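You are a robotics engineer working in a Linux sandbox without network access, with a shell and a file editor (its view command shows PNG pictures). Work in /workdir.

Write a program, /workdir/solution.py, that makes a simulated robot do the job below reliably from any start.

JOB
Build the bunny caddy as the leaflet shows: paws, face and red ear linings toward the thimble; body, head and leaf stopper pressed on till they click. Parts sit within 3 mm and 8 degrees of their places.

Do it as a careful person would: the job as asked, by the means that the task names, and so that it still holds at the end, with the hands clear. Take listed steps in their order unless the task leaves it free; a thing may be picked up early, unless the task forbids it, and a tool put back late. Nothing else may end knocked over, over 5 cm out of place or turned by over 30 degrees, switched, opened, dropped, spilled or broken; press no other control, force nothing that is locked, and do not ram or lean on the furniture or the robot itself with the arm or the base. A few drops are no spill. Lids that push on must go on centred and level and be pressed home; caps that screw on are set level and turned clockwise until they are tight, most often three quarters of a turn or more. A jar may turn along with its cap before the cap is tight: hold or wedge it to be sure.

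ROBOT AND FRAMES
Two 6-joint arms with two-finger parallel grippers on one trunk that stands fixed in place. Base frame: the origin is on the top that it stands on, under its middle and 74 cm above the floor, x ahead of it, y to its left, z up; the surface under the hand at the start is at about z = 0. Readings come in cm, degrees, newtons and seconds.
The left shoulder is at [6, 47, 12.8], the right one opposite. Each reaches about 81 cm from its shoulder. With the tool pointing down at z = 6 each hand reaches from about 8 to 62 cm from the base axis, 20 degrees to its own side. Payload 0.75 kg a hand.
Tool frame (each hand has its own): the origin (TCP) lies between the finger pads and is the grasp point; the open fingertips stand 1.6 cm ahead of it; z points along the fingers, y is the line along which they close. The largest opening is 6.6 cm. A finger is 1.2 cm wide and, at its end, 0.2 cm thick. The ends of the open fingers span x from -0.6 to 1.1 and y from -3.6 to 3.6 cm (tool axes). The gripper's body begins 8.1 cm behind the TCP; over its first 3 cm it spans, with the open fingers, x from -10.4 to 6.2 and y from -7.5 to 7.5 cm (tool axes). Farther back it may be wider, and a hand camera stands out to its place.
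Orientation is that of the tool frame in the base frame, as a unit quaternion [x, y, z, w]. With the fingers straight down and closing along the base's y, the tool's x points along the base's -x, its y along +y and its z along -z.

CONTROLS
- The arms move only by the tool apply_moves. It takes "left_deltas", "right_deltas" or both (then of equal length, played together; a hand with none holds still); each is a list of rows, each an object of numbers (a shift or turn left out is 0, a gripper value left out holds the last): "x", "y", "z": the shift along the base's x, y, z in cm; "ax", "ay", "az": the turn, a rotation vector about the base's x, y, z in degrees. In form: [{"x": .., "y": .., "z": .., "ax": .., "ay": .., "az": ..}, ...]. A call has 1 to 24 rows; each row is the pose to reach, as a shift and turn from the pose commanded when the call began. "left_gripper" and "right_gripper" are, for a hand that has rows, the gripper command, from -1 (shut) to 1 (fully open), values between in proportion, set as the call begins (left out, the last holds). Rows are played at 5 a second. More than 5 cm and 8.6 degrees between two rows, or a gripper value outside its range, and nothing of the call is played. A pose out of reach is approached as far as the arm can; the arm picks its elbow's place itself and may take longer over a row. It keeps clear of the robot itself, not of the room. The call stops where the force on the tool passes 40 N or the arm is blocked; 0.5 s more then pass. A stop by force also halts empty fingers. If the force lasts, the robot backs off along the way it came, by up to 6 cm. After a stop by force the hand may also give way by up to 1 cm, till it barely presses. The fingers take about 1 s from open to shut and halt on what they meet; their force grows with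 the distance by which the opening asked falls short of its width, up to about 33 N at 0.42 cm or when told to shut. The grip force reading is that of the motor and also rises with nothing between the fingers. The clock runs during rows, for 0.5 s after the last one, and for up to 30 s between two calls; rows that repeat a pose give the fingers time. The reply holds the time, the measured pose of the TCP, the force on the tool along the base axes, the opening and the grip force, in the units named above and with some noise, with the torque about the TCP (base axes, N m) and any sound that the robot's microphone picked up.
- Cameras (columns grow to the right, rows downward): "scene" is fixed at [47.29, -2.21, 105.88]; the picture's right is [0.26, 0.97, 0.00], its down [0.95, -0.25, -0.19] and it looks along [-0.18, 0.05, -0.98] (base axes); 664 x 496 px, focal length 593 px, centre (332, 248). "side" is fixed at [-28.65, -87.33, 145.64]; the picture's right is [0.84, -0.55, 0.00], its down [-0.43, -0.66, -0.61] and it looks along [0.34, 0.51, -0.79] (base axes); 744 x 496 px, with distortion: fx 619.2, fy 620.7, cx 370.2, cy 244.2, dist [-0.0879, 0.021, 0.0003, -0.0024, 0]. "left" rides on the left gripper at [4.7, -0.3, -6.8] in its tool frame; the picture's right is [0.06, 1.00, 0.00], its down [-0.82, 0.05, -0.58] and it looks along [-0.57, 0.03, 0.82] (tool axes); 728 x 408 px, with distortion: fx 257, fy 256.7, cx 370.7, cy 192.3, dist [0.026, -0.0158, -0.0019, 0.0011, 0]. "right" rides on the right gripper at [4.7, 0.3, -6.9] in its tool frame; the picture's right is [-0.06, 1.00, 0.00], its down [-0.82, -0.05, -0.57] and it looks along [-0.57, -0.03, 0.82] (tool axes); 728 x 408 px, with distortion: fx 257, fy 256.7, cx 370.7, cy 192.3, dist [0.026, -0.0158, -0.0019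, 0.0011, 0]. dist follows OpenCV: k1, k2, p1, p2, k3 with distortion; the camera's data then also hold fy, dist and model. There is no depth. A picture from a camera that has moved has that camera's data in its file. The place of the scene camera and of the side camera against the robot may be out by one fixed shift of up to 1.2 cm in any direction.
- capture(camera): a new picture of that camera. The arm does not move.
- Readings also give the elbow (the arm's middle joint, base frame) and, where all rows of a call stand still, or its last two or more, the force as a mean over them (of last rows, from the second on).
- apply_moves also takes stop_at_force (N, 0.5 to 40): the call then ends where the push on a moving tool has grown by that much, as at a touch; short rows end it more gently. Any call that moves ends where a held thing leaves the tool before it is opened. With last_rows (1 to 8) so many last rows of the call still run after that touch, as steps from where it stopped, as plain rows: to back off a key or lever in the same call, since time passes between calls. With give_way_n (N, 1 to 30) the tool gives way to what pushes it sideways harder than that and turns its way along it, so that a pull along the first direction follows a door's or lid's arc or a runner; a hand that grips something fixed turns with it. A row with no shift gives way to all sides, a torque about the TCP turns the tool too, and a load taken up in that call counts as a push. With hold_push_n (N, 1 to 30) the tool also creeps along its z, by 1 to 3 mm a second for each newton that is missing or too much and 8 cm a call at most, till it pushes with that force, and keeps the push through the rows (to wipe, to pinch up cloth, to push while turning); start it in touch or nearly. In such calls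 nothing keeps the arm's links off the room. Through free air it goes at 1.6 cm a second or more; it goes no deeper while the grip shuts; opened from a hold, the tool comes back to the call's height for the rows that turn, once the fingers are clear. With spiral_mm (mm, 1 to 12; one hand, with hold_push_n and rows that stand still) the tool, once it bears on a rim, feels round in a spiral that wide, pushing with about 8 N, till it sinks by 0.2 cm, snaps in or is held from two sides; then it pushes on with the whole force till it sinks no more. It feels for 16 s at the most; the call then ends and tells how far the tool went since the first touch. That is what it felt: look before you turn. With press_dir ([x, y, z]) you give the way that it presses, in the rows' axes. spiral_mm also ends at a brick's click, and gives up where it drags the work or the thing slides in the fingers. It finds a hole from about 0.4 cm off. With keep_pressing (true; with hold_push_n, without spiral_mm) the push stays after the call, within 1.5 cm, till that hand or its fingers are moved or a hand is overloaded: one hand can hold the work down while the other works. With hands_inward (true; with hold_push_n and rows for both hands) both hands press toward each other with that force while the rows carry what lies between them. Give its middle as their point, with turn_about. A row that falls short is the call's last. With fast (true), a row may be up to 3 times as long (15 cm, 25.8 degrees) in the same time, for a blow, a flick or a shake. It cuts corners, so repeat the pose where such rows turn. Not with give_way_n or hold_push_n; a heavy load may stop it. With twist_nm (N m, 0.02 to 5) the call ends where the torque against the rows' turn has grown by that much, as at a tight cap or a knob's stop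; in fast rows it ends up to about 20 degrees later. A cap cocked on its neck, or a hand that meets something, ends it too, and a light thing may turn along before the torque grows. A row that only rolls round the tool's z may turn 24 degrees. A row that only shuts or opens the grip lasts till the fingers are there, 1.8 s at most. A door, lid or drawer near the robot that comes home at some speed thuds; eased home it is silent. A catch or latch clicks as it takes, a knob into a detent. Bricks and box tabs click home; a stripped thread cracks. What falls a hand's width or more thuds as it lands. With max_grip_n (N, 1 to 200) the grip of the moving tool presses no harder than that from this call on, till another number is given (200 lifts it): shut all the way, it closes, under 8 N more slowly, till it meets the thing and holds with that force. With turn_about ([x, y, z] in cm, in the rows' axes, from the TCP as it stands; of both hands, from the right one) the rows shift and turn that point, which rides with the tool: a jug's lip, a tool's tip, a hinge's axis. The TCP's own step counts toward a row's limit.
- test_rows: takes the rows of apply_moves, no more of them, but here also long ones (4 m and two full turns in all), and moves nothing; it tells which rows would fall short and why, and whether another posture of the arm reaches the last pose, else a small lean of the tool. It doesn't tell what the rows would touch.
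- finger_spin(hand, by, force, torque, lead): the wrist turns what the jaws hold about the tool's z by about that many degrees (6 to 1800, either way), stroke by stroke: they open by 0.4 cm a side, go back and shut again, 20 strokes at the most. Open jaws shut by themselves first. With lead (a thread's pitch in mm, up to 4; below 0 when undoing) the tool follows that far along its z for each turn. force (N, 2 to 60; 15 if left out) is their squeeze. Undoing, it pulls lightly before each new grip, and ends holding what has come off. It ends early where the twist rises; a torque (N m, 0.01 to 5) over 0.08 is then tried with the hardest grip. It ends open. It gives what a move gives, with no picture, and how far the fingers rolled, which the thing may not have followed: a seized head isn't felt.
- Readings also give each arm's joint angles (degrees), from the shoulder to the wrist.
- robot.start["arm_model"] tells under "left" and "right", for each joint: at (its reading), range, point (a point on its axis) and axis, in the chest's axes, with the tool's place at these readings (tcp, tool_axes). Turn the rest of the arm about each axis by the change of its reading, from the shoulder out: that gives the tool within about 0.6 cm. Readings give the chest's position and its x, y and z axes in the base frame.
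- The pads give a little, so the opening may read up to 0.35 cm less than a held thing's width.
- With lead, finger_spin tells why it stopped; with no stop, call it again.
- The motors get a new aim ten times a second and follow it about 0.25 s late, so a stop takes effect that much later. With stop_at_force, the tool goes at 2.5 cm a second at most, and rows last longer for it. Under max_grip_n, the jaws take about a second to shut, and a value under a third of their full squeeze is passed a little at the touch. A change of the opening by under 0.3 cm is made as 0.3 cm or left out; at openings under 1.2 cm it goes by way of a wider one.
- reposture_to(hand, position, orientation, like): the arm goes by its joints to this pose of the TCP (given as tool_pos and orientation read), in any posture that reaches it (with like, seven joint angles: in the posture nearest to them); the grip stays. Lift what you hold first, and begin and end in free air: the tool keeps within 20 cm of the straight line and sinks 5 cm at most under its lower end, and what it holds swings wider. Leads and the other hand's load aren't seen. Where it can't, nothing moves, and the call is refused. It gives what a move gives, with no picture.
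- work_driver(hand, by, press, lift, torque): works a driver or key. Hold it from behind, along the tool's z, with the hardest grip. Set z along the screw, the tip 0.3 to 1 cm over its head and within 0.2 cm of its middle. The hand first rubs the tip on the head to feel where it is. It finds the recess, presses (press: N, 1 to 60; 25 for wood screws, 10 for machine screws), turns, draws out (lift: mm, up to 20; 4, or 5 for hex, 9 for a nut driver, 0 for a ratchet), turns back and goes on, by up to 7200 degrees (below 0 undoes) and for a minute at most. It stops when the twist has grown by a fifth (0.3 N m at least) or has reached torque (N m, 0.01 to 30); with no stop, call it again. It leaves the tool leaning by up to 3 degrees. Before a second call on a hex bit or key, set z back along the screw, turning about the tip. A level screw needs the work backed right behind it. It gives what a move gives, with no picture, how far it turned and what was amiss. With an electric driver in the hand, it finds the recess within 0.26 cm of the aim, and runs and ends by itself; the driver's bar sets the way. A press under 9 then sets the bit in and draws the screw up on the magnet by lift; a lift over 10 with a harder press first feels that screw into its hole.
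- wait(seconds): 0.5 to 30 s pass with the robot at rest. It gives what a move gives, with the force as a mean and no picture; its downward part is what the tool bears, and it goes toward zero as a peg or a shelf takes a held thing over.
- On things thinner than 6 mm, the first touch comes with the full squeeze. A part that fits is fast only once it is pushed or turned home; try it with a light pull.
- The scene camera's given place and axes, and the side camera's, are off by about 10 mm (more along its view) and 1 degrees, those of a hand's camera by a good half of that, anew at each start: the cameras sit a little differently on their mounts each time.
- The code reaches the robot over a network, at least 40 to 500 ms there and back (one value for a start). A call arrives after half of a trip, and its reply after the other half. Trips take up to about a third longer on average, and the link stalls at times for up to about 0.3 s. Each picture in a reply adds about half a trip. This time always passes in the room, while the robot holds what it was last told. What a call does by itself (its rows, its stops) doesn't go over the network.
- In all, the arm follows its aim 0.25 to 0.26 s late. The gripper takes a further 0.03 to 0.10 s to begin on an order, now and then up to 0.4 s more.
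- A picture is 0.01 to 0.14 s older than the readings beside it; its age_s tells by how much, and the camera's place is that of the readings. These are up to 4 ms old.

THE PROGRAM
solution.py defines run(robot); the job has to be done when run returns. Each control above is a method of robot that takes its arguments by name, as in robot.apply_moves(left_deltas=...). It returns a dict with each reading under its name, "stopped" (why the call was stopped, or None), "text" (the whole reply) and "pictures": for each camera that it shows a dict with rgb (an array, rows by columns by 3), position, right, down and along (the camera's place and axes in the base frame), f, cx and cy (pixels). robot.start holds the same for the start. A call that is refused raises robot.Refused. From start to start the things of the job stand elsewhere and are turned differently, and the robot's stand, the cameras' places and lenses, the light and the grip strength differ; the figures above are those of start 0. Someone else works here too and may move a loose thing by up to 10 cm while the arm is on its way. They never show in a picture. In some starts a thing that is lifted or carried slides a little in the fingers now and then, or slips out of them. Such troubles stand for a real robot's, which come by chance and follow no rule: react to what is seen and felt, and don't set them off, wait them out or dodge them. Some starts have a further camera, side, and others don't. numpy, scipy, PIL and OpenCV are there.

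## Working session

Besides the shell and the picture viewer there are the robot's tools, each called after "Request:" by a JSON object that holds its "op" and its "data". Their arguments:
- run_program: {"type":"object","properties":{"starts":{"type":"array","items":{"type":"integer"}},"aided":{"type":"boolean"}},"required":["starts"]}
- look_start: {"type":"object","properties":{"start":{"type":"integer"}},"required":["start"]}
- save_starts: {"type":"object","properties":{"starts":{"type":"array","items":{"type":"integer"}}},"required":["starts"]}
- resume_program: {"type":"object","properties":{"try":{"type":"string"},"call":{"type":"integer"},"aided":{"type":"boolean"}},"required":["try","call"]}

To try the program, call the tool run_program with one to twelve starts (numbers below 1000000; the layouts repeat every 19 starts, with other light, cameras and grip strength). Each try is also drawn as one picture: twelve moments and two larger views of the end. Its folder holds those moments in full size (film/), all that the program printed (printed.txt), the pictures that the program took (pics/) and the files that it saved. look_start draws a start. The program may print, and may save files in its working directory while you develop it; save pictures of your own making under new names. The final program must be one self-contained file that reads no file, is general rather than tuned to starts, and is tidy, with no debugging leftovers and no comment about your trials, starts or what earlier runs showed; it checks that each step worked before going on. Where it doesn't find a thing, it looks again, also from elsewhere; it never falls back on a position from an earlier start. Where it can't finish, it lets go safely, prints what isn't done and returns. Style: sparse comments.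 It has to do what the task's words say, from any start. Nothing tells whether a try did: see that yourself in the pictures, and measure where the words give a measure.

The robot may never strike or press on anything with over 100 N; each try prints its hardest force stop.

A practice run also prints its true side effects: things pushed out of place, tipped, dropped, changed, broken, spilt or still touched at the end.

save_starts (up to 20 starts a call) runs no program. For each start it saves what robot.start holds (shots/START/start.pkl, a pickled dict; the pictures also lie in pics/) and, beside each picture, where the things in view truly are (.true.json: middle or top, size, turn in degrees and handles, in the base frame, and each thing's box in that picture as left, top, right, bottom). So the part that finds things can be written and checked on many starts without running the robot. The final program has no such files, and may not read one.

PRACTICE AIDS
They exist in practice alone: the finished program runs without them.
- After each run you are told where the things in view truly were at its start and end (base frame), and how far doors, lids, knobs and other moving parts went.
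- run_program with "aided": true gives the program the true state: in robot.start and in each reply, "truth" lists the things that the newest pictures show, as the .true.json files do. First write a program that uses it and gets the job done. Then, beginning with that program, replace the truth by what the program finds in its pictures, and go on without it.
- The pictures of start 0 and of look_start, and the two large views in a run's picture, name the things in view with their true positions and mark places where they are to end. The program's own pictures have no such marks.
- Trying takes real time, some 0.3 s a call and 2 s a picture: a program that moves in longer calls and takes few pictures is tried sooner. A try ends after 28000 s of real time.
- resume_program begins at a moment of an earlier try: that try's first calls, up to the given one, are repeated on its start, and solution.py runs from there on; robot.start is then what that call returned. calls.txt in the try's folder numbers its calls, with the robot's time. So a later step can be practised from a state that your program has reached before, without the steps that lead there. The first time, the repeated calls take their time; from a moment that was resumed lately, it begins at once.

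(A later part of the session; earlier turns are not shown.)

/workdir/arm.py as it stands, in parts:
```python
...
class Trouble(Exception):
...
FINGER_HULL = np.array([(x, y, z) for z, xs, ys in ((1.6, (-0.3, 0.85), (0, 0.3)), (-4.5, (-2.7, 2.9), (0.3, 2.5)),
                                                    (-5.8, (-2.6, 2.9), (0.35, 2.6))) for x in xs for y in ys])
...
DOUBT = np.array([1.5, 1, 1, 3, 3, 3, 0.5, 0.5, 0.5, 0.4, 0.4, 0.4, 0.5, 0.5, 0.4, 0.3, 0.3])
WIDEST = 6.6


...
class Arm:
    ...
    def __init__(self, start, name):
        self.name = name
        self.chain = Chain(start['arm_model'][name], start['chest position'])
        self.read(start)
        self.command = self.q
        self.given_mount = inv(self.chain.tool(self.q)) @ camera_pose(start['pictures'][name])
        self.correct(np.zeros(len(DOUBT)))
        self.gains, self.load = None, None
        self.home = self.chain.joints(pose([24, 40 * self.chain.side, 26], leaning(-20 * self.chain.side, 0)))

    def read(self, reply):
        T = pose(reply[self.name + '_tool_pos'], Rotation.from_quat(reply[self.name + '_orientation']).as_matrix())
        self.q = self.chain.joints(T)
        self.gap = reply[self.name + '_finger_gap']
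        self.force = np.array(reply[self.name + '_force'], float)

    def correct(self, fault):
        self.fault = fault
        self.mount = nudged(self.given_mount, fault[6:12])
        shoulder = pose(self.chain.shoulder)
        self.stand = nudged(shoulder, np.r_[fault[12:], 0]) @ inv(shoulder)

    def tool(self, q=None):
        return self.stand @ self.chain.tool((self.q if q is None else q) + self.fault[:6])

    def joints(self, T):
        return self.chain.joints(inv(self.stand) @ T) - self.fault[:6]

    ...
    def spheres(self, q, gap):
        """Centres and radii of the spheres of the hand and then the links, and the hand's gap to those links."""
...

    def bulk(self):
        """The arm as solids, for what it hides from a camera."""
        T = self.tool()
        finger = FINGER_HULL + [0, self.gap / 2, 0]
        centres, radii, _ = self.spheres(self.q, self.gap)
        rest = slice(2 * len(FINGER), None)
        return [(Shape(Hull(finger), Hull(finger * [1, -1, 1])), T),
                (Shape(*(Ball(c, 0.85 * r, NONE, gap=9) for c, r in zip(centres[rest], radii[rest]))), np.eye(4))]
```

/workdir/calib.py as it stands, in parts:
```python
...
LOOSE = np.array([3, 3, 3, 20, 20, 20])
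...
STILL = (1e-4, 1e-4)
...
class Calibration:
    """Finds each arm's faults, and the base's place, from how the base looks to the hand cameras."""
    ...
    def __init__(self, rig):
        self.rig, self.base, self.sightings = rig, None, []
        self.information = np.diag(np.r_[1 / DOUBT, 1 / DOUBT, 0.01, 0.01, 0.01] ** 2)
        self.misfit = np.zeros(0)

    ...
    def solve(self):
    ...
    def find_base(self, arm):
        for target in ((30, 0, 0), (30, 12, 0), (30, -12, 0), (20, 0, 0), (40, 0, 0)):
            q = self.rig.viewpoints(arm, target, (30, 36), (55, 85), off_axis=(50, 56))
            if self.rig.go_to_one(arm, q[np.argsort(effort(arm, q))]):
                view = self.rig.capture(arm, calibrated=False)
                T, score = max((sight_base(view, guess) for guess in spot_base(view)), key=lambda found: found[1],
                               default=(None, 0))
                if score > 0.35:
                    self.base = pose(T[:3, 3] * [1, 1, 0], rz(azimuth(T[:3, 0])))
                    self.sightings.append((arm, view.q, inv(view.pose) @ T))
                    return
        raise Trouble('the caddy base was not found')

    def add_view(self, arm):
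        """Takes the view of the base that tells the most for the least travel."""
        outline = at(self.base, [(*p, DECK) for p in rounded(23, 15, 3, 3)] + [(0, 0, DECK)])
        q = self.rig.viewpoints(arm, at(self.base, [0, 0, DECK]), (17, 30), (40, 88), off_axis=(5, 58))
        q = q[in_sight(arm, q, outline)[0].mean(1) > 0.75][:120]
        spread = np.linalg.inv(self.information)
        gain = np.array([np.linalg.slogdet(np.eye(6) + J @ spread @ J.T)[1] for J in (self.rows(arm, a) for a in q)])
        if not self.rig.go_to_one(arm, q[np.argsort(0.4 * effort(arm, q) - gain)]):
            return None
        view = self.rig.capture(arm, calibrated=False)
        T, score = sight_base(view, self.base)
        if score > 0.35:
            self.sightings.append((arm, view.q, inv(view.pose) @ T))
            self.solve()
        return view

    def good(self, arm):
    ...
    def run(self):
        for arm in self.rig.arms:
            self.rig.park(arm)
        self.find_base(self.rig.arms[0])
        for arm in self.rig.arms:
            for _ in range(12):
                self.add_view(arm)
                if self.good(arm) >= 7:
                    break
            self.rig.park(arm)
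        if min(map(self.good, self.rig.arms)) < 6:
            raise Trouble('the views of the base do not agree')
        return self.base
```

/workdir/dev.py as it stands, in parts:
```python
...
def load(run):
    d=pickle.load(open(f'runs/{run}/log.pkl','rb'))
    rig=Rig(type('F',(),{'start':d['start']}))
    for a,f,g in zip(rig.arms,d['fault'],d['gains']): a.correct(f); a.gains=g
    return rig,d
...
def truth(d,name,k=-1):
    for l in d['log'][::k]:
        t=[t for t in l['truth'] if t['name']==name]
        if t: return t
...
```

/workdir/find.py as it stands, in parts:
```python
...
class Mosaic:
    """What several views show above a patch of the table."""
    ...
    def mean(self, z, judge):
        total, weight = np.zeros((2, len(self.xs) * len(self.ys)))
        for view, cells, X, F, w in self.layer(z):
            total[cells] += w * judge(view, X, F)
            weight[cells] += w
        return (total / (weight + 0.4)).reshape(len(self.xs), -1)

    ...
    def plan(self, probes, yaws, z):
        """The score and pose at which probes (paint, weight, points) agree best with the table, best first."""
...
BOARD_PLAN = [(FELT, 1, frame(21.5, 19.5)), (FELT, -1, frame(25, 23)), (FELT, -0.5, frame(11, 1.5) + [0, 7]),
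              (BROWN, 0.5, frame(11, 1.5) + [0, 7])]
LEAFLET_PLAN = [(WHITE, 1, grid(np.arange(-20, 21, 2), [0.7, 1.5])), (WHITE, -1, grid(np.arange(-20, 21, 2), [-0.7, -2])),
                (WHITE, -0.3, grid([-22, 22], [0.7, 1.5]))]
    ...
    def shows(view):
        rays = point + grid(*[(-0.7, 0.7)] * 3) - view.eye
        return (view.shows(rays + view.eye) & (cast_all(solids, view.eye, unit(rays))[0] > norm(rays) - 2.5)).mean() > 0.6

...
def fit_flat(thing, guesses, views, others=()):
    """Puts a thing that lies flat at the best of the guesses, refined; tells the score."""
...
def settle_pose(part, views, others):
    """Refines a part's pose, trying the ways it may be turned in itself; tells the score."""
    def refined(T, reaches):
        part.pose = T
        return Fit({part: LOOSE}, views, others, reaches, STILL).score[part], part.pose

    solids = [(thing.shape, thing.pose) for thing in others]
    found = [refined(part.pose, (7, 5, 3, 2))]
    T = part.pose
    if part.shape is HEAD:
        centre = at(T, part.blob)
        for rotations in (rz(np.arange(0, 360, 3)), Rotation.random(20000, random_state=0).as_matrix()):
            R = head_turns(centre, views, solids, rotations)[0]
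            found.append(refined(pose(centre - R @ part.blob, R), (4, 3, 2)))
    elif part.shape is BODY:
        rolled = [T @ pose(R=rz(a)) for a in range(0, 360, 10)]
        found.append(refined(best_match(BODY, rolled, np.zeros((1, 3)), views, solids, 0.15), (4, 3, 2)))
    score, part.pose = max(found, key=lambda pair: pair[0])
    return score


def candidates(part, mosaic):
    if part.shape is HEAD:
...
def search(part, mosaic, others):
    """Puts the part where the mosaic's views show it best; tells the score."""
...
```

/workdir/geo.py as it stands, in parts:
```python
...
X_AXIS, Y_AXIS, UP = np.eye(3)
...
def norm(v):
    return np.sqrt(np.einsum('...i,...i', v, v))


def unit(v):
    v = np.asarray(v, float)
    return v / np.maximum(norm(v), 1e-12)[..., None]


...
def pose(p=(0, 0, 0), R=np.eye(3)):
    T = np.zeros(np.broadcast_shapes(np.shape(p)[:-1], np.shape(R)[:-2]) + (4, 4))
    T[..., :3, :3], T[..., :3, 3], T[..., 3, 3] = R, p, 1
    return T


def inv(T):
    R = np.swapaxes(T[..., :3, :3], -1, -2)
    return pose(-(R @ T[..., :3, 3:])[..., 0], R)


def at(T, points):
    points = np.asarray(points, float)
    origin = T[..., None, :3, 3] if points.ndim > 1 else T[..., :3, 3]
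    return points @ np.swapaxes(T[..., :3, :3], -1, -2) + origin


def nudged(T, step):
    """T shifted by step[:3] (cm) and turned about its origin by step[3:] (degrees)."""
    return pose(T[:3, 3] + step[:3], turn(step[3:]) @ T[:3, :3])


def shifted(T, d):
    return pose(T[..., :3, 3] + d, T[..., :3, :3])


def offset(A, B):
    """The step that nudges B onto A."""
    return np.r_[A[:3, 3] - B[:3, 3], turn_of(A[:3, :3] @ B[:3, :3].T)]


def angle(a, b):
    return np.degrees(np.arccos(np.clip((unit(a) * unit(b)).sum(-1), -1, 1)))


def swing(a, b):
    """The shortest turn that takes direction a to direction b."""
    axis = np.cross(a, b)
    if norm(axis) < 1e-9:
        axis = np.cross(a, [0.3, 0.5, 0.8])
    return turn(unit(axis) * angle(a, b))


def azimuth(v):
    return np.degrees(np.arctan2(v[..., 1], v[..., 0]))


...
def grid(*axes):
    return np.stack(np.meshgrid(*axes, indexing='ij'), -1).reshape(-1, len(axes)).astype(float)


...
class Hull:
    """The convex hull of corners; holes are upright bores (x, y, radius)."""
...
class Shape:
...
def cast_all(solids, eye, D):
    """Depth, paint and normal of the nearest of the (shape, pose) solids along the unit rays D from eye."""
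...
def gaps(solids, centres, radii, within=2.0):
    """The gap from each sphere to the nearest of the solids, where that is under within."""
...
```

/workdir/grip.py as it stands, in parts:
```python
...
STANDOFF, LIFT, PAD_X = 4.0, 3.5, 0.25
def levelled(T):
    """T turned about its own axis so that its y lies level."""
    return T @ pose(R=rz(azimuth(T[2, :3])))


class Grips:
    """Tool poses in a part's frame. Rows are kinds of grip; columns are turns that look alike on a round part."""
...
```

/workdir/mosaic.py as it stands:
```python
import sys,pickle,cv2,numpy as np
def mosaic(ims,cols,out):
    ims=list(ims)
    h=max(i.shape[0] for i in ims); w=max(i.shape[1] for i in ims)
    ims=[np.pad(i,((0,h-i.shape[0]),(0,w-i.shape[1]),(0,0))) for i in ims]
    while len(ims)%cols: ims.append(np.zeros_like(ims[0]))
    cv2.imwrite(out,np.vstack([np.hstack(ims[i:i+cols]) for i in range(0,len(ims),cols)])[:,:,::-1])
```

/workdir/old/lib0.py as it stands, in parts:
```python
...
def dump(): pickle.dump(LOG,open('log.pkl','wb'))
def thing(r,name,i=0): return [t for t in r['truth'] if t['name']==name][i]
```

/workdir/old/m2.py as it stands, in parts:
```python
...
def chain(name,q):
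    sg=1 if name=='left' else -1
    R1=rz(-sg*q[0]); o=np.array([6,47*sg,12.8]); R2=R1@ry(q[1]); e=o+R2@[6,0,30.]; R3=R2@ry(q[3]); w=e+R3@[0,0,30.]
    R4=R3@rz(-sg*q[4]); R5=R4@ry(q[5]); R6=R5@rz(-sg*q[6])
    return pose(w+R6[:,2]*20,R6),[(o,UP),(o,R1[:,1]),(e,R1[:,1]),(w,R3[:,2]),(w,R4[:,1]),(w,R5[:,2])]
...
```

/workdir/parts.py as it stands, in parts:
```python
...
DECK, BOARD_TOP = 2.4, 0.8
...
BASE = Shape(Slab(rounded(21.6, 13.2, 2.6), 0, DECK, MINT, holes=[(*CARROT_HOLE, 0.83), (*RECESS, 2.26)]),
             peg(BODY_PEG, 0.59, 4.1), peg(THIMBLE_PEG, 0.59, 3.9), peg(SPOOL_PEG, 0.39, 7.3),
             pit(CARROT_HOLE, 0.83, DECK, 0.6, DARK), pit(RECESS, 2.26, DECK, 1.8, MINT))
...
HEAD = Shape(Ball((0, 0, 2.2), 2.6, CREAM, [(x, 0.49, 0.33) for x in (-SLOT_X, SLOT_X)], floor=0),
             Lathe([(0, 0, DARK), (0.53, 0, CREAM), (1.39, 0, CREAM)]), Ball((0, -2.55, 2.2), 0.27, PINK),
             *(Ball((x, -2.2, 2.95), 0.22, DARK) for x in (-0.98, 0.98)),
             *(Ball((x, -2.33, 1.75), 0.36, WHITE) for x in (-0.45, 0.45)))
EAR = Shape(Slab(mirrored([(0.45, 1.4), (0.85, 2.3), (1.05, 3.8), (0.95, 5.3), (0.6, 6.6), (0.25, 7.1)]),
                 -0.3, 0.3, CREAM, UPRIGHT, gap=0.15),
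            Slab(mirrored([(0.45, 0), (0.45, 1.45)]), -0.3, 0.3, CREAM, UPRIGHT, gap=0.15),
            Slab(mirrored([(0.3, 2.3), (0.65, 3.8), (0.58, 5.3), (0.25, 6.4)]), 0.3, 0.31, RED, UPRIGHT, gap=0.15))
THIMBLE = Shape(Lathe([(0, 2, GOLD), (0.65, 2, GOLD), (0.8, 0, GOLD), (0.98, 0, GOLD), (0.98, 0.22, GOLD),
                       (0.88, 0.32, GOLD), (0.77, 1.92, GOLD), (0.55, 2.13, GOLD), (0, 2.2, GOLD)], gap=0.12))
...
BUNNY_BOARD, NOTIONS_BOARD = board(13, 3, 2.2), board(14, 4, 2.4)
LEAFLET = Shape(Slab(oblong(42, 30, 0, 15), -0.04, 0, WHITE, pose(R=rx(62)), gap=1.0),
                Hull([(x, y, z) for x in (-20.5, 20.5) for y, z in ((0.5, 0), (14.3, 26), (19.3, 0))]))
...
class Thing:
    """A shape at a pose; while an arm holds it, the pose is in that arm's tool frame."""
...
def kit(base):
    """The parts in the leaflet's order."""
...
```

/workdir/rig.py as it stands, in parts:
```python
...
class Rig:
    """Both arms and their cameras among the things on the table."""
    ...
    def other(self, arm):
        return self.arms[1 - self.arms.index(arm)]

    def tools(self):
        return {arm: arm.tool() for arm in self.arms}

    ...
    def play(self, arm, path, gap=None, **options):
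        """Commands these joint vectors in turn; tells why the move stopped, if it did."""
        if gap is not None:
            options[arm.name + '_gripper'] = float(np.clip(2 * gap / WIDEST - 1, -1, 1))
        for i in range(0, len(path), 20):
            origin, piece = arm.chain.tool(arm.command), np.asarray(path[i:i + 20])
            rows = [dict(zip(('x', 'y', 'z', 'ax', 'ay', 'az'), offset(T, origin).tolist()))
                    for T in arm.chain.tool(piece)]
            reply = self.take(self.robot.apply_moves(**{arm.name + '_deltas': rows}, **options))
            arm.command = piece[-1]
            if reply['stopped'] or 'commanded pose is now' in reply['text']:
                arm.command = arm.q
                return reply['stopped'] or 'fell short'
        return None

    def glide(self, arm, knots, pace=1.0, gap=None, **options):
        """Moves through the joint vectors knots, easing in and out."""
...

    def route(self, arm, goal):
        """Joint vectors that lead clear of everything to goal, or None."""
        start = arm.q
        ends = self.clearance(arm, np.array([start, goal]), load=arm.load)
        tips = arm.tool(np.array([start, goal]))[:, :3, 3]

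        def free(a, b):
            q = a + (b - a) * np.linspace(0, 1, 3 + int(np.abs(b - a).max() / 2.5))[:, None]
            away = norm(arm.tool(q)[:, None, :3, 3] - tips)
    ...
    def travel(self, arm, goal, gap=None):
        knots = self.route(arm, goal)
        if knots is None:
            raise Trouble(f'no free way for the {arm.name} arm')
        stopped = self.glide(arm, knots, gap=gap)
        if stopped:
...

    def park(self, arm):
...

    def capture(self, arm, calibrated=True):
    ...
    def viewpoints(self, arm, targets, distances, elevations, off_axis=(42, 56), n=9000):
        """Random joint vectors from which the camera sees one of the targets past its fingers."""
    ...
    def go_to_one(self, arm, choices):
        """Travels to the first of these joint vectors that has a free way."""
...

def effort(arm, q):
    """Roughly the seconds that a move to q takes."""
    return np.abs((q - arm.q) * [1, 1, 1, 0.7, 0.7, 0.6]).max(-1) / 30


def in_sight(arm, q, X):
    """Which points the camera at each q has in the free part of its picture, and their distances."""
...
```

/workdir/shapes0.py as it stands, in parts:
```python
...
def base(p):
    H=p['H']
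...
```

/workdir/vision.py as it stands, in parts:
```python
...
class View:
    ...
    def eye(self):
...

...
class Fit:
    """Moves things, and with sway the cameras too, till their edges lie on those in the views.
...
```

```bash
cd /workdir && python - <<'EOF'
s=open('arm.py').read()
s=s.replace('''WIDEST = 6.6
''','''# Degrees by which friction holds each joint behind its command.
LAG = np.array([0.3, 0.9, 0.55, 0.35, 0.3, 0.25])
WIDEST = 6.6
''')
s=s.replace('''        self.gains, self.load = None, None
''','''        self.gains, self.load = None, None
        self.lag = np.array([-LAG, LAG])
''')
s=s.replace('''    def bulk(self):
        """The arm as solids, for what it hides from a camera."""
        T = self.tool()
        finger = FINGER_HULL + [0, self.gap / 2, 0]
        centres, radii, _ = self.spheres(self.q, self.gap)
''','''    def bulk(self, q=None):
        """The arm as solids, for what it hides from a camera."""
        T = self.tool(q)
        finger = FINGER_HULL + [0, self.gap / 2, 0]
        centres, radii, _ = self.spheres(self.q if q is None else q, self.gap)
''')
open('arm.py','w').write(s)

s=open('rig.py').read()
s=s.replace('''    def route(self, arm, goal):''','''    def slide(self, arm, T, step=0.5, **options):
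        """Moves the tool straight to T, leading each joint by its lag."""
        here = arm.tool()
        way = offset(T, here)
        n = int(max(norm(way[:3]) / step, norm(way[3:]) / 4)) + 1
        path = arm.joints(np.array([nudged(here, way * k / n) for k in range(n + 1)]))
        if arm.chain.room(path).min() < -2 or np.abs(np.diff(path, axis=0)).max() > 15:
            raise Trouble(f'the {arm.name} arm cannot reach there')
        rate = np.diff(path, axis=0)
        lead = np.where(rate > 0, arm.lag[1], arm.lag[0]) * np.clip(np.abs(rate) * n / 0.06, 0, 1)
        stopped = self.play(arm, [*(path[1:] + lead), path[-1] + lead[-1]], **options)
        return stopped

    def servo(self, arm, T, tolerance=0.05, point=(0, 0, 0), rounds=7):
        """Brings the tool to T, to within tolerance at that point of it, and learns the joints' lags on the way."""
        for _ in range(rounds):
            before = arm.q
            stopped = self.slide(arm, T)
            if stopped:
                raise Trouble(f'the {arm.name} arm was stopped: {stopped}')
            behind = arm.command - arm.q
            for way, sign in enumerate((-1, 1)):
                moved = sign * (arm.q - before) > 0.04
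                stuck = (sign * (arm.joints(T) - arm.q) > 0.04) & ~moved
                lag = np.where(moved, behind, arm.lag[way] + sign * stuck * np.maximum(0.06, 0.12 * LAG))
                arm.lag[way] = sign * np.clip(sign * lag, -0.3 * LAG, 2.5 * LAG)
            if norm(at(T, point) - at(arm.tool(), point)) < tolerance and norm(offset(T, arm.tool())[3:]) < 0.7:
                break
        self.relax(arm)

    def relax(self, arm, gap=None, rows=1, **options):
        """Commands the pose that the arm has got to, so that it neither creeps nor presses."""
        return self.play(arm, [arm.q + arm.lag.mean(0)] * rows, gap, **options)

    def route(self, arm, goal):''')
s=s.replace('''        stopped = self.play(arm, [*(path[1:] + lead), path[-1] + lead[-1]], **options)
        return stopped
''','''        return self.play(arm, [*(path[1:] + lead), path[-1] + lead[-1]], **options)
''')
s=s.replace('''

def effort(arm, q):''','''
    def watch(self, arm, point, size, earlier=(), hidden=(), distances=(11, 19), elevations=(25, 88)):
        """A close view of what lies round point, from where it adds most to the views from the earlier eyes."""
        q = self.viewpoints(arm, point, distances, elevations, off_axis=(3, 58))[:400]
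        if not len(q):
            return None
        eyes = (arm.tool(q) @ arm.mount)[:, :3, 3]
        probes = point + size * unit(grid((-1, 0, 1), (-1, 0, 1), (-0.3, 0.5)))
        framed, distance = in_sight(arm, q, probes)
        solids = self.solids(hidden) + self.fixtures + self.other(arm).bulk()
        clear = np.array([cast_all(solids, p, unit(eyes - p))[0] for p in probes]).T > distance
        seen = (framed & clear).mean(1)

        def information(eye):
            u = unit(eye - point)
            return (np.eye(3) - u[..., None] * u[..., None, :]) * (15 / norm(eye - point))[..., None, None] ** 2

        total = 0.15 * np.eye(3) + sum(map(information, earlier)) + information(eyes) * seen[:, None, None] ** 3
        doubt = np.log(np.linalg.det(total[:, :2, :2]) * np.linalg.det(total))
        order = np.argsort(0.12 * effort(arm, q) - doubt)
        if self.go_to_one(arm, q[order[seen[order] > 0.4]]):
            self.relax(arm)
            return self.capture(arm)
        return None


def effort(arm, q):''')
open('rig.py','w').write(s)

s=open('calib.py').read()
s=s.replace("self.rig, self.base, self.sightings = rig, None, []","self.rig, self.base, self.sightings, self.views = rig, None, [], []")
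s=s.replace('''            return None
        view = self.rig.capture(arm, calibrated=False)
        T, score''','''            return
        view = self.rig.capture(arm, calibrated=False)
        T, score''')
s=s.replace('''            self.solve()
        return view
''','''            self.views.append((arm, view))
            self.solve()
''')
s=s.replace('''        return self.base
''','''        for arm, view in self.views:
            view.pose = view.reckoned = arm.tool(view.q) @ arm.mount
        return self.base, [view for _, view in self.views]
''')
open('calib.py','w').write(s)

s=open('find.py').read()
s=s.replace('''    def refined(T, reaches):
        part.pose = T
        return Fit({part: LOOSE}, views, others, reaches, STILL).score[part], part.pose
''','''    def refined(T, reaches, give=LOOSE):
        part.pose = T
        return Fit({part: give}, views, others, reaches, STILL).score[part], part.pose
''')
s=s.replace('''    score, part.pose = max(found, key=lambda pair: pair[0])
    return score


def candidates''','''    score, T = max(found, key=lambda pair: pair[0])
    plumb = UP * np.sign(T[2, 2])
    if angle(T[:3, 2], plumb) < 20:
        R, middle = swing(T[:3, 2], plumb) @ T[:3, :3], at(T, part.shape.middle)
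        level = refined(pose(middle - R @ part.shape.middle, R), (4, 3, 2), np.array([3, 3, 3, 0.1, 0.1, 20]))
        if level[0] > score - 0.05:
            score, T = level
    part.pose = T
    return score


def candidates''')
s+='''

class Scout:
    """Finds the things on the table, and finds them again when they are not where they were."""

    CLUTTER = (Shape(Hull(grid([-10, 70], [-70, 70], [0, 8.5]))), np.eye(4))
    BEYOND = (Shape(Hull([(x, y, z) for x, z in ((43, 0), (57, 29), (80, 0), (80, 29)) for y in (-35, 35)])), np.eye(4))

    def __init__(self, rig):
        self.rig, self.views = rig, []
        self.base, self.leaflet = Thing('base', BASE), Thing('leaflet', LEAFLET)
        self.boards = [Thing('bunny board', BUNNY_BOARD), Thing('notions board', NOTIONS_BOARD)]
        self.parts = kit(self.base)
        rig.things = [self.base, self.leaflet, *self.boards, *self.parts]
        cells = grid(np.arange(0, 61, 3), np.arange(-57, 58, 3), [2])
        self.cells = cells[gaps(rig.fixtures, cells, 0) > 1]

    def others(self, *things):
        return [t for t in self.rig.things if t.pose is not None and t not in things]

    def covered(self, view):
        distance = norm(self.cells - view.eye)
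        return view.shows(self.cells) & (distance < min(42, 2 * view.eye[2]))

    def sweep(self, arm, views, weight, count):
        """Adds up to count views of the cells that weigh most and have been seen least."""
        rig, cells = self.rig, self.cells
        rig.park(rig.other(arm))
        for _ in range(count):
            want = weight * 0.35 ** sum(map(self.covered, views)) * (cells[:, 1] * arm.chain.side > -8)
            if want.sum() < 0.04 * weight.sum():
                break
            targets = cells[rig.random.choice(len(cells), 200, p=want / want.sum())]
            q = rig.viewpoints(arm, targets, (22, 36), (45, 88), off_axis=(35, 58))[:300]
            framed, distance = in_sight(arm, q, cells)
            eyes = (arm.tool(q) @ arm.mount)[:, :3, 3]
            framed &= distance < np.minimum(42, 2 * eyes[:, 2:])
            best = np.argsort(-(framed @ want))[:20]
            value = np.array([(framed[k] & (cast_all(rig.fixtures + arm.bulk(q[k])[1:], eyes[k], unit(cells - eyes[k]))[0]
                                            > distance[k])) @ want for k in best])
            if len(best) and rig.go_to_one(arm, q[best[np.argsort(0.03 * effort(arm, q[best]) - value / (value.max() + 1e-9))]]):
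                views.append(rig.capture(arm))

    def spot_furniture(self):
        mosaic = Mosaic(self.views)
        if self.leaflet.pose is None:
            if fit_flat(self.leaflet, mosaic.plan(LEAFLET_PLAN, np.arange(-110, -69, 2), 0)[:2], self.views) < 0.3:
                self.leaflet.pose = None
        if any(board.pose is None for board in self.boards):
            guesses = mosaic.plan(BOARD_PLAN, np.arange(0, 360, 4), BOARD_TOP)[:3]
            for board in self.boards:
                if fit_flat(board, guesses, self.views, self.others(*self.boards)) < 0.4:
                    board.pose = None

    def spot_parts(self, parts, views):
        mosaic = Mosaic(views, [(t.shape, t.pose) for t in self.others() if t is self.leaflet])
        rack = self.boards[0].pose
        for part in sorted(parts, key=lambda part: part.shape in (HEAD, THIMBLE)):
            if part.shape is EAR and rack is not None and views is self.views:
                part.pose = rack @ pose([3.5 * np.sign(part.seat[0, 3]), 7, BOARD_TOP])
            elif search(part, mosaic, self.others(part)) < 0.45:
                part.pose = None

    def survey(self):
        rig = self.rig
        rig.unknown = [self.CLUTTER, self.BEYOND]
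        self.base.pose, self.views = Calibration(rig).run()
        for count in (7, 3, 3, 3):
            for arm in rig.arms:
                self.sweep(arm, self.views, np.ones(len(self.cells)), count)
            self.spot_furniture()
            self.spot_parts([part for part in self.parts if part.pose is None], self.views)
            if all(thing.pose is not None for thing in rig.things):
                break
        rig.unknown = [self.BEYOND] * (self.leaflet.pose is None)

    def spots(self, part):
        """Bare places on the table with room round them, the best first."""
        xy = grid(np.arange(14, 46, 2.0), np.arange(-40, 41, 2.0))
        solids = self.rig.solids((part,)) + self.rig.fixtures
        room = gaps(solids, np.c_[xy, np.full(len(xy), 0.4)], 0, within=9)
        score = room - 0.08 * np.abs(xy[:, 1]) - 0.05 * np.abs(xy[:, 0] - 26)
        for _ in range(4):
            best = score.argmax()
            if room[best] > part.shape.radius + 1:
                yield xy[best]
            score[norm(xy - xy[best]) < 12] = -99
'''
open('find.py','w').write(s)
EOF
cat > job.py <<'EOF'
from grip import *


# ---------------------------------------------------------------- the job

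def spun_like(T, other):
    """T turned about its own axis to match other as nearly as it can."""
    return pose(T[:3, 3], swing(other[:3, 2], T[:3, 2]) @ other[:3, :3])


class Job:
    def __init__(self, robot):
        self.rig = Rig(robot)
        self.scout = Scout(self.rig)
        self.base, self.parts = self.scout.base, self.scout.parts
        self.done = []

    def refit(self, part, views):
        before = part.pose
        score = settle_pose(part, views, self.scout.others(part))
        if not part.faced:
            part.pose = spun_like(part.pose, before)
        return score

    def pick(self, grips, move):
        rig, part, arm = self.rig, grips.part, move.arm
        rig.park(rig.other(arm))
        grip, planned = inv(part.pose) @ move.pick, part.pose
        ready = move.pick @ pose(-UP * STANDOFF)
        view = rig.watch(arm, at(part.pose, part.shape.middle), part.shape.half.min(), [(ready @ arm.mount)[:3, 3]], (part,))
        views = [view] if view else []
        rig.travel(arm, arm.joints(ready), gap=grips.opening)
        rig.servo(arm, ready, 0.15)
        views.append(rig.capture(arm))
        score = self.refit(part, views)
        rig.servo(arm, part.pose @ grip @ pose(-UP * 2.5), 0.1)
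        rig.servo(arm, part.pose @ grip, 0.08, rounds=3)
        rig.relax(arm, 0, rows=3)
        held = inv(arm.tool()) @ part.pose
        contact = UP * grips.height[move.kind]
        R = held[:3, :3] if part.shape is HEAD else swing(held[:3, 2], held[:3, 2] * [1, 0, 1]) @ held[:3, :3]
        part.pose, part.holder, arm.load = pose(at(held, contact) * [1, 0, 1] - R @ contact, R), arm, part
        rig.slide(arm, shifted(arm.tool(), UP * LIFT))

    def over(self, part, height, like):
        """The tool pose that holds the part that high above its seat."""
        goal = part.goal if part.faced else spun_like(part.goal, like @ part.pose)
        return shifted(goal, UP * height) @ inv(part.pose)

    def sight(self, part):
        """Measures the held part against its seat, with both hands' cameras."""
        rig, arm = self.rig, part.holder
        observer = rig.other(arm)
        point = at(part.goal, UP * (part.depth + 0.8))
        views = []
        for _ in range(2):
            view = rig.watch(observer, point, min(part.shape.half[0], 1.5), [v.eye for v in views], (part, part.on),
                             (11, 18), (12, 50))
            if view:
                views.append(view)
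        views.append(rig.capture(arm))
        give = {part: np.array([0.5, 0.5, 0.5, 8, 8, 8]), self.base: np.array([0.3, 0.3, 0.002, 0.01, 0.01, 2])}
        if part.on is not self.base:
            give[part.on] = np.array([0.3, 0.3, 0.3, 3, 3, 3])
        fit = Fit(give, views, self.scout.others(*give), (10, 7, 5, 3, 2, 2), (0.08, 0.25))
        return fit, views

    def hover(self, part, move):
        rig, arm = self.rig, part.holder
        rig.travel(arm, arm.joints(self.over(part, part.depth + LIFT, move.place)))
        rig.servo(arm, self.over(part, part.depth + 1.0, move.place), 0.1)
        return self.sight(part)
EOF
cat > devrun.py <<'EOF'
from job import *
import pickle, time, os
np.set_printoptions(precision=2,suppress=True,linewidth=220)
class Tap:
    "counts calls, logs replies"
    def __init__(s,robot,first=0): s.r=robot; s.start=robot.start; s.n=first; s.log=[]; s.pics=[]; s.tag=''; s.truth={}; s.Refused=robot.Refused
    def __getattr__(s,k):
        f=getattr(s.r,k)
        def call(**a):
            r=f(**a); s.n+=1
            for t in r.get('truth') or []: s.truth[t['name']]=t
            s.log.append(dict(n=s.n,k=k,tag=s.tag,a=a,r={x:y for x,y in r.items() if x not in('pictures','arm_model')}))
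            if k=='capture':
                rig=s.job.rig
                s.pics.append(dict(n=s.n,cam=a['camera'],pic=r['pictures'][a['camera']],truth=r.get('truth'),q=[x.q for x in rig.arms],gap=[x.gap for x in rig.arms],tag=s.tag,things=things_of(s.job)))
            return r
        return call
def things_of(job): return {t.name:(t.pose,t.holder and t.holder.name) for t in job.rig.things}
def state_of(job,**more):
    return dict(things=things_of(job),arms=[{k:getattr(a,k) for k in('fault','gains','lag','command','q','gap','given_mount')} for a in job.rig.arms],done=[p.name for p in job.done],**more)
def restore(job,st):
    for a,d in zip(job.rig.arms,st['arms']):
        for k,v in d.items(): setattr(a,k,v)
        a.correct(a.fault); a.load=None
    for t in job.rig.things:
        t.pose,h=st['things'][t.name]; t.holder=h and job.rig.arms[h=='right']
        if h: t.holder.load=t
    job.done=[p for p in job.parts if p.name in st['done']]
def slim(start): return {k:v for k,v in start.items() if k!='pictures'}|{'pictures':{n:{k:v for k,v in start['pictures'][n].items() if k!='rgb'} for n in('left','right')}}
def begin(robot,src=None):
    "src=(run,checkpoint name)"
    if src:
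        d=pickle.load(open(f'/workdir/runs/{src[0]}/ck.pkl','rb')); st=d['ck'][src[1]]
        tap=Tap(robot,st['n']); tap.start=d['start']
    else: tap=Tap(robot); tap.start=slim(robot.start)
    job=Job(tap); tap.job=job; tap.ck={}; tap.t0=time.time()
    if src: restore(job,st); tap.st=st
    return tap,job
def mark(tap,name,**more):
    tap.ck[name]=state_of(tap.job,n=tap.n,**more); tap.tag=name
    pickle.dump(dict(start=tap.start,ck=tap.ck),open('ck.pkl','wb')); print(f'[{name} call {tap.n} t {time.time()-tap.t0:.0f}]')
def finish(tap):
    arms=tap.job.rig.arms
    pickle.dump(dict(log=tap.pics,calls=tap.log,start=tap.start,fault=[a.fault for a in arms],gains=[a.gains for a in arms],base=tap.job.base.pose,things=things_of(tap.job)),open('log.pkl','wb'))
EOF
cat > d1.py <<'EOF'
from devrun import *
def run(robot):
    tap,job=begin(robot)
    try:
        job.scout.survey(); mark(tap,'survey')
        print(len(tap.pics),[t.name for t in job.rig.things if t.pose is None])
        part=job.parts[0]; grips=Grips(job.rig,part); move=plan(grips,lambda:job.scout.spots(part))
        print(move.arm.name,move.seating,move.score,angle(move.pick[:3,2],-UP),angle(move.place[:3,2],-UP))
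        job.pick(grips,move); print('gap',move.arm.gap); mark(tap,'picked',place=move.place,seating=move.seating)
        if move.seating:
            p0=part.pose; fit,views=job.hover(part,move); print(fit.score.values(),offset(part.pose,p0)); mark(tap,'hover')
    finally: finish(tap)
EOF
echo './build.sh geo.py kin.py parts.py vision.py arm.py rig.py calib.py find.py grip.py job.py "$@"' > b && chmod +x b && ./b devrun.py d1.py
cat > t4.py <<'EOF'
from dev import *
from devrun import *
O=pickle.load(open('t2.pkl','rb'))
for run in O:
    rig,d=load(run); job=Job(type('F',(),{'start':d['start']})); 
    for a,f in zip(job.rig.arms,d['fault']): a.correct(f); a.q=a.command=a.home
    sc=job.scout; N={t.name:t for t in job.rig.things}; N['stopper']=N['leaf stopper']
    for n,T,b in O[run]: N[n if n!='board' else 'bunny board' if b else 'notions board'].pose=T
    sc.spot_parts(job.parts[3:5],sc.views)
    print(run,[*sc.spots(job.parts[0])])
    for p in job.parts:
        t0=time.time(); g=Grips(job.rig,p); t1=time.time()
        try:
            m=plan(g,lambda:sc.spots(p)); print(' ',p.name,g.poses.shape[:2],g.fits.mean().round(2),m.arm.name,m.seating,round(m.score,1),angle(m.pick[:3,2],-UP).round(),angle(m.place[:3,2],-UP).round(),g.height[m.kind],g.depth[m.kind],round(t1-t0,1),round(time.time()-t1,1))
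        except Trouble as e: print(' ',e,time.time()-t1)
        p.pose=p.goal
EOF
OMP_NUM_THREADS=1 timeout 550 python t4.py
```

```text
008_start0 [array([14., -8.]), array([14., 10.]), array([44.,  0.]), array([ 14., -20.])]
  body (9072, 1) 0.59 left False -4.1 42.0 60.0 2.6 0.8 0.7 2.5
  no grip found for the collar 0.42482781410217285
  head (3744, 1) 0.98 left True -1.6 37.0 36.0 2.2 0.3 0.1 0.2
  right ear (912, 1) 1.0 left True -1.0 32.0 32.0 5.6 0.3 0.0 0.1
  left ear (912, 1) 1.0 left True -0.7 24.0 24.0 4.6 0.3 0.0 0.1
  thimble (252, 24) 1.0 right True -1.8 34.0 22.0 1.4 1.25 0.2 0.4
  spool (252, 24) 1.0 right False -0.7 14.0 15.0 2.9 0.8 0.2 1.2
  pincushion (126, 24) 1.0 right False -0.5 9.0 8.0 1.5 0.8 0.1 1.7
  carrot (252, 24) 1.0 right False -0.9 12.0 13.0 4.7 1.25 0.3 0.8
  no grip found for the leaf stopper 1.7741243839263916
008_start1 [array([14., 12.])]
  body (9072, 1) 0.59 left False -2.8 41.0 60.0 1.9 1.25 0.6 2.4
  collar (126, 24) 1.0 left True -2.0 7.0 7.0 0.5 1.25 0.0 0.2
  no grip found for the head 2.3949294090270996
  right ear (912, 1) 1.0 left True -0.3 12.0 12.0 4.6 0.3 0.0 0.1
  left ear (912, 1) 1.0 left True -0.3 4.0 4.0 5.6 0.3 0.0 0.1
  thimble (252, 24) 1.0 right True -1.2 13.0 22.0 1.4 1.25 0.2 0.4
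  spool (252, 24) 1.0 right True -0.3 12.0 15.0 2.1 0.3 0.2 0.4
  pincushion (126, 24) 1.0 right False -4.6 37.0 38.0 1.5 0.8 0.1 1.4
  carrot (252, 24) 1.0 left True -1.2 30.0 30.0 5.4 0.3 0.3 0.4
  leaf stopper (252, 24) 1.0 right True -2.9 43.0 45.0 2.6 1.25 0.2 0.4
008_start2 [array([16.,  2.]), array([14., 14.]), array([ 14., -18.]), array([14., 26.])]
  body (9072, 1) 0.59 left False -3.0 24.0 60.0 2.6 0.3 0.6 2.2
  collar (126, 24) 1.0 left True -2.4 19.0 23.0 0.5 1.25 0.0 0.2
  head (3744, 1) 0.98 left True -1.2 22.0 24.0 2.2 0.3 0.1 0.1
  right ear (912, 1) 1.0 left True -0.8 28.0 28.0 4.6 0.3 0.0 0.1
  left ear (912, 1) 1.0 left True -0.7 24.0 24.0 5.6 0.3 0.0 0.1
  no grip found for the thimble 2.473233699798584
  spool (252, 24) 1.0 right True -0.3 13.0 15.0 2.1 0.3 0.2 0.3
  pincushion (126, 24) 1.0 right False -1.1 22.0 23.0 1.5 0.8 0.1 0.7
  carrot (252, 24) 1.0 right True -0.2 7.0 7.0 4.7 0.3 0.2 0.5
  no grip found for the leaf stopper 1.8722045421600342
```

```bash
cd /workdir && cat > t5.py <<'EOF'
from dev import *
from devrun import *
O=pickle.load(open('t2.pkl','rb'))
ims=[]
for run in O:
    rig,d=load(run); job=Job(type('F',(),{'start':d['start']})); 
    for a,f in zip(job.rig.arms,d['fault']): a.correct(f); a.q=a.command=a.home
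    sc=job.scout; N={t.name:t for t in job.rig.things}; N['stopper']=N['leaf stopper']
    for n,T,b in O[run]: N[n if n!='board' else 'bunny board' if b else 'notions board'].pose=T
    sc.spot_parts(job.parts[3:5],sc.views)
    print(run,'base',job.base.pose[:2,3])
    for p in job.parts:
        if p.name in('body','collar','leaf stopper','thimble','pincushion'):
            g=Grips(job.rig,p); c=at(p.pose,p.shape.middle)
            print(' ',p.name,c,'axis',azimuth(p.pose[:3,2]).round(),angle(p.pose[:3,2],UP).round(),'low',at(p.pose,p.shape.cloud)[:,2].min().round(2))
            for arm in job.rig.arms:
                h=g.rate(arm,p.pose); s=g.rate(arm,p.goal,seating=True); th=angle(g.poses[:,0,:3,2],-UP).round()
                f=lambda x:(int(np.isfinite(x).sum()),float(x.max().round(1)),*(np.percentile(th[np.isfinite(x)],[0,100]).tolist() if np.isfinite(x).any() else []))
                print('     ',arm.name,'here',f(h[0]),'seat',f(s[0]),'both',f(h[0]+s[0]))
        p.pose=p.goal
EOF
OMP_NUM_THREADS=1 timeout 550 python t5.py
```

```text
008_start0 base [28.97 -3.67]
  body [28.79 38.5   2.18] axis -133.0 101.0 low 0.14
      left here (745, -0.2, 45.0, 150.0) seat (20, -1.8, 30.0, 60.0) both (0, -inf)
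      right here (0, -inf) seat (336, -0.3, 8.0, 60.0) both (0, -inf)
  collar [34.54 24.47  1.25] axis 167.0 4.0 low 0.63
      left here (0, -inf) seat (45, -0.7, 23.0, 83.0) both (0, -inf)
      right here (0, -inf) seat (63, -0.2, 8.0, 83.0) both (0, -inf)
  thimble [ 43.98 -16.15   1.21] axis -131.0 14.0 low -0.1
      left here (0, -inf) seat (28, -2.1, 30.0, 60.0) both (0, -inf)
      right here (41, -0.7, 0.0, 38.0) seat (41, -0.6, 15.0, 60.0) both (17, -1.8, 15.0, 38.0)
  pincushion [ 26.06 -42.31   3.08] axis 78.0 1.0 low 1.04
      left here (0, -inf) seat (15, -1.0, 8.0, 60.0) both (0, -inf)
      right here (49, -0.3, 0.0, 60.0) seat (0, -inf) both (0, -inf)
  leaf stopper [ 48.01 -11.31   0.91] axis 164.0 83.0 low 0.1
      left here (0, -inf) seat (0, -inf) both (0, -inf)
      right here (0, -inf) seat (138, -0.2, 0.0, 90.0) both (0, -inf)
008_start1 base [26.71  3.34]
  body [16.08 24.52  2.14] axis -74.0 101.0 low 0.1
      left here (350, -0.2, 52.0, 135.0) seat (469, -0.2, 8.0, 60.0) both (0, -inf)
      right here (0, -inf) seat (10, -1.0, 23.0, 38.0) both (0, -inf)
  collar [28.72 34.06  1.34] axis -116.0 1.0 low 0.86
      left here (6, -1.4, 0.0, 15.0) seat (63, -0.2, 8.0, 83.0) both (4, -2.0, 8.0, 15.0)
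      right here (0, -inf) seat (46, -0.5, 23.0, 83.0) both (0, -inf)
  thimble [ 31.58 -45.03   1.22] axis 106.0 9.0 low -0.02
      left here (0, -inf) seat (38, -0.5, 15.0, 60.0) both (0, -inf)
      right here (87, -0.2, 0.0, 68.0) seat (41, -0.8, 15.0, 60.0) both (41, -1.2, 15.0, 60.0)
  pincushion [39.77 -1.68  2.19] axis 117.0 1.0 low 0.17
      left here (0, -inf) seat (17, -0.8, 0.0, 60.0) both (0, -inf)
      right here (4, -2.6, 38.0, 45.0) seat (0, -inf) both (0, -inf)
  leaf stopper [ 13.9  -17.46   0.92] axis 178.0 88.0 low 0.11
      left here (0, -inf) seat (101, -0.7, 15.0, 83.0) both (0, -inf)
      right here (54, -0.5, 38.0, 135.0) seat (138, -0.2, 0.0, 90.0) both (25, -2.9, 38.0, 90.0)
008_start2 base [31.63  0.57]
  body [36.3  18.    2.98] axis 92.0 81.0 low 0.14
      left here (316, -0.1, 30.0, 105.0) seat (233, -0.9, 23.0, 60.0) both (0, -inf)
      right here (0, -inf) seat (8, -1.2, 23.0, 38.0) both (0, -inf)
  collar [32.99 30.8   1.42] axis 104.0 3.0 low 0.84
      left here (9, -1.3, 0.0, 30.0) seat (56, -0.4, 15.0, 83.0) both (5, -2.4, 15.0, 30.0)
      right here (0, -inf) seat (46, -0.5, 23.0, 83.0) both (0, -inf)
  thimble [47.81 -0.94  1.22] axis 142.0 3.0 low 0.07
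      left here (0, -inf) seat (38, -0.6, 15.0, 60.0) both (0, -inf)
      right here (0, -inf) seat (41, -0.8, 15.0, 60.0) both (0, -inf)
  pincushion [ 43.45 -15.98   2.89] axis -8.0 1.0 low 0.88
      left here (0, -inf) seat (17, -0.8, 0.0, 60.0) both (0, -inf)
      right here (33, -0.4, 8.0, 52.0) seat (0, -inf) both (0, -inf)
  leaf stopper [ 42.1  -34.91   1.71] axis 16.0 85.0 low 0.92
      left here (0, -inf) seat (86, -0.9, 23.0, 83.0) both (0, -inf)
      right here (0, -inf) seat (137, -0.2, 0.0, 90.0) both (0, -inf)
```

```bash
cd /workdir && cat > t6.py <<'EOF'
from dev import *
from devrun import *
O=pickle.load(open('t2.pkl','rb'))
def why(job,p,arm):
    g=Grips(job.rig,p); tools=(p.pose if p.faced else levelled(p.pose))@g.poses; tools=tools[g.fits&(np.abs(tools[...,2,1])<.45)&(tools[...,2,2]<-.4)]
    q=arm.joints(tools); ok=(arm.chain.room(q)>2)&(arm.chain.room(arm.joints(shifted(tools,UP*LIFT)))>2); q=q[ok]; tools=tools[ok]
    if not len(q): print('   no reach'); return
    c,r,own=arm.spheres(q,g.opening); cols={'table':(c[...,2]-r).min(1),'own':own+1.5}
    for t in job.rig.things:
        if t is not p: cols[t.name]=gaps([(t.shape,t.pose)],c,r).min(1)
    A=np.array(list(cols.values())); m=A.min(0)
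    for k in np.argsort(-m)[:3]: print('   ',arm.name,len(q),'tilt',angle(tools[k,:3,2],-UP).round(),'az',azimuth(tools[k,:3,2]).round(),{n:round(float(v[k]),2) for n,v in cols.items() if v[k]<.5})
for run,names in (('008_start0',['leaf stopper']),('008_start2',['thimble','leaf stopper'])):
    rig,d=load(run); job=Job(type('F',(),{'start':d['start']})); 
    for a,f in zip(job.rig.arms,d['fault']): a.correct(f); a.q=a.command=a.home
    sc=job.scout; N={t.name:t for t in job.rig.things}; N['stopper']=N['leaf stopper']
    for n,T,b in O[run]: N[n if n!='board' else 'bunny board' if b else 'notions board'].pose=T
    sc.spot_parts(job.parts[3:5],sc.views); print(sc.leaflet.pose[:2,3])
    for p in job.parts:
        if p.name in names: print(p.name); why(job,p,job.rig.arms[1])
        p.pose=p.goal
EOF
OMP_NUM_THREADS=1 timeout 550 python t6.py
```

```text
[52.77 -3.8 ]
leaf stopper
    right 396 tilt 1.0 az -16.0 {}
    right 396 tilt 1.0 az -16.0 {}
    right 396 tilt 7.0 az 164.0 {}
[52.1   4.29]
thimble
    right 716 tilt 13.0 az 86.0 {}
    right 716 tilt 14.0 az 69.0 {}
    right 716 tilt 14.0 az 69.0 {}
leaf stopper
    right 391 tilt 42.0 az 180.0 {'notions board': -0.46}
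    right 391 tilt 35.0 az 175.0 {'notions board': -0.48}
    right 391 tilt 29.0 az 168.0 {'notions board': -0.49}
```

Request:
{"op": "run_program", "data": {"starts": [1,2], "aided": true}}

```text
start 1: the program ran to its end; ended at 218 s after 93 calls; force stops 0; side effects: bn body is still touched; picture: runs/009_start1/film.png
truly, at the start (base frame, cm): caddy base middle [26.7, 2.9, 3.7], turned -98.0 degrees; bunny collar middle [29.0, 33.6, 1.3], turned -85.0 degrees; wooden ear middle [37.2, 37.4, 4.4], turned -85.0 degrees; wooden ear middle [37.8, 30.4, 4.4], turned -85.0 degrees; pincushion middle [39.7, -2.2, 2.0], turned 31.0 degrees; wooden spool middle [26.9, -33.7, 2.9], turned 126.0 degrees; thimble middle [31.2, -45.5, 1.1], turned 41.0 degrees; carrot needle tube middle [41.7, 11.9, 3.2], turned -154.0 degrees; bunny body middle [16.2, 24.1, 2.0], turned -153.0 degrees; bunny head middle [21.7, 48.2, 2.4], turned 151.0 degrees; leaf stopper middle [13.8, -17.8, 0.8], turned 81.0 degrees; caddy notions parts board middle [27.7, -25.5, 1.2], turned -90.0 degrees; leaflet middle [56.7, -1.5, 13.3], turned -87.0 degrees; bunny parts board middle [30.5, 33.3, 1.1], turned -85.0 degrees
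truly, at the end (base frame, cm): caddy base middle [26.7, 2.9, 3.7], turned -98.0 degrees; bunny collar middle [29.0, 33.6, 1.3], turned -85.0 degrees; wooden ear middle [37.2, 37.4, 4.4], turned -85.0 degrees; wooden ear middle [37.8, 30.4, 4.4], turned -85.0 degrees; pincushion middle [39.7, -2.2, 2.0], turned 31.0 degrees; wooden spool middle [26.9, -33.7, 2.9], turned 126.0 degrees; thimble middle [31.2, -45.5, 1.1], turned 41.0 degrees; carrot needle tube middle [41.7, 11.9, 3.2], turned -154.0 degrees; bunny body middle [16.3, 24.4, 5.3], turned -151.0 degrees; bunny head middle [21.7, 48.2, 2.4], turned 151.0 degrees; leaf stopper middle [13.8, -17.8, 0.8], turned 81.0 degrees; bunny parts board middle [30.5, 33.3, 1.1], turned -85.0 degrees; doll quilt middle [29.1, -53.2, 1.9], its own corners [[26.7, -57.5, 0.1], [20.2, -52.1, 0.1], [42.2, -53.3, 0.1], [37.4, -64.7, 0.1]], 26% lying open; caddy notions parts board middle [27.7, -25.5, 1.2], turned -90.0 degrees
[survey call 72 t 154]
29 []
left False -2.7512396958032266 40.973042031747546 60.00000000000001
gap 5.2
[picked call 93 t 198]

start 2: the program crashed; ended at 185 s after 76 calls; force stops 0; side effects: none; picture: runs/009_start2/film.png
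truly, at the start (base frame, cm): caddy base middle [31.7, 0.5, 3.7], turned -102.0 degrees; bunny collar middle [33.3, 30.8, 1.3], turned -89.0 degrees; wooden ear middle [41.7, 33.9, 4.4], turned -89.0 degrees; wooden ear middle [41.8, 26.9, 4.4], turned -89.0 degrees; pincushion middle [43.3, -16.1, 2.8], turned -8.0 degrees; wooden spool middle [33.4, -42.7, 2.1], turned 134.0 degrees; thimble middle [47.9, -1.1, 1.1], turned -61.0 degrees; carrot needle tube middle [13.4, -7.7, 3.2], turned 70.0 degrees; bunny body middle [36.5, 17.9, 2.8], turned -9.0 degrees; bunny head middle [38.3, 41.2, 3.2], turned -2.0 degrees; leaf stopper middle [41.9, -35.0, 1.6], turned -93.0 degrees; caddy notions parts board middle [33.6, -26.5, 1.2], turned -90.0 degrees; bunny parts board middle [34.8, 30.3, 1.1], turned -89.0 degrees; leaflet middle [61.3, 4.0, 13.3], turned -91.0 degrees; doll quilt middle [34.1, -53.2, 1.9], its own corners [[31.7, -57.5, 0.1], [25.2, -52.1, 0.1], [47.2, -53.3, 0.1], [42.4, -64.7, 0.1]], 26% lying open
truly, at the end (base frame, cm): caddy base middle [31.7, 0.5, 3.7], turned -102.0 degrees; bunny collar middle [33.3, 30.8, 1.3], turned -89.0 degrees; wooden ear middle [41.7, 33.9, 4.4], turned -89.0 degrees; wooden ear middle [41.8, 26.9, 4.4], turned -89.0 degrees; pincushion middle [43.3, -16.1, 2.8], turned -8.0 degrees; wooden spool middle [33.4, -42.7, 2.1], turned 134.0 degrees; thimble middle [47.9, -1.1, 1.1], turned -61.0 degrees; carrot needle tube middle [13.4, -7.7, 3.2], turned 70.0 degrees; bunny body middle [36.5, 17.9, 2.8], turned -9.0 degrees; bunny head middle [38.3, 41.2, 3.2], turned -2.0 degrees; leaf stopper middle [41.9, -35.0, 1.6], turned -93.0 degrees; doll quilt middle [34.1, -53.2, 1.9], its own corners [[31.7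, -57.5, 0.1], [25.2, -52.1, 0.1], [47.2, -53.3, 0.1], [42.4, -64.7, 0.1]], 26% lying open; bunny parts board middle [34.8, 30.3, 1.1], turned -89.0 degrees; caddy notions parts board middle [33.6, -26.5, 1.2], turned -90.0 degrees
[survey call 76 t 195]
29 ['body', 'leaf stopper']
Traceback (most recent call last):
  File "solution.py", line 1768, in run
    part=job.parts[0]; grips=Grips(job.rig,part); move=plan(grips,lambda:job.scout.spots(part))
                                                       ~~~~^^^^^^^^^^^^^^^^^^^^^^^^^^^^^^^^^^^^
  File "solution.py", line 1604, in plan
    here = [grips.rate(arm, part.pose) for arm in arms]
            ~~~~~~~~~~^^^^^^^^^^^^^^^^
  File "solution.py", line 1569, in rate
    tools = (T if part.faced else levelled(T)) @ self.poses
            ~~~~~~~~~~~~~~~~~~~~~~~~~~~~~~~~~~~^~~~~~~~~~~~
ValueError: matmul: Input operand 0 does not have enough dimensions (has 0, gufunc core with signature (n?,k),(k,m?)->(n?,m?) requires 1)
```

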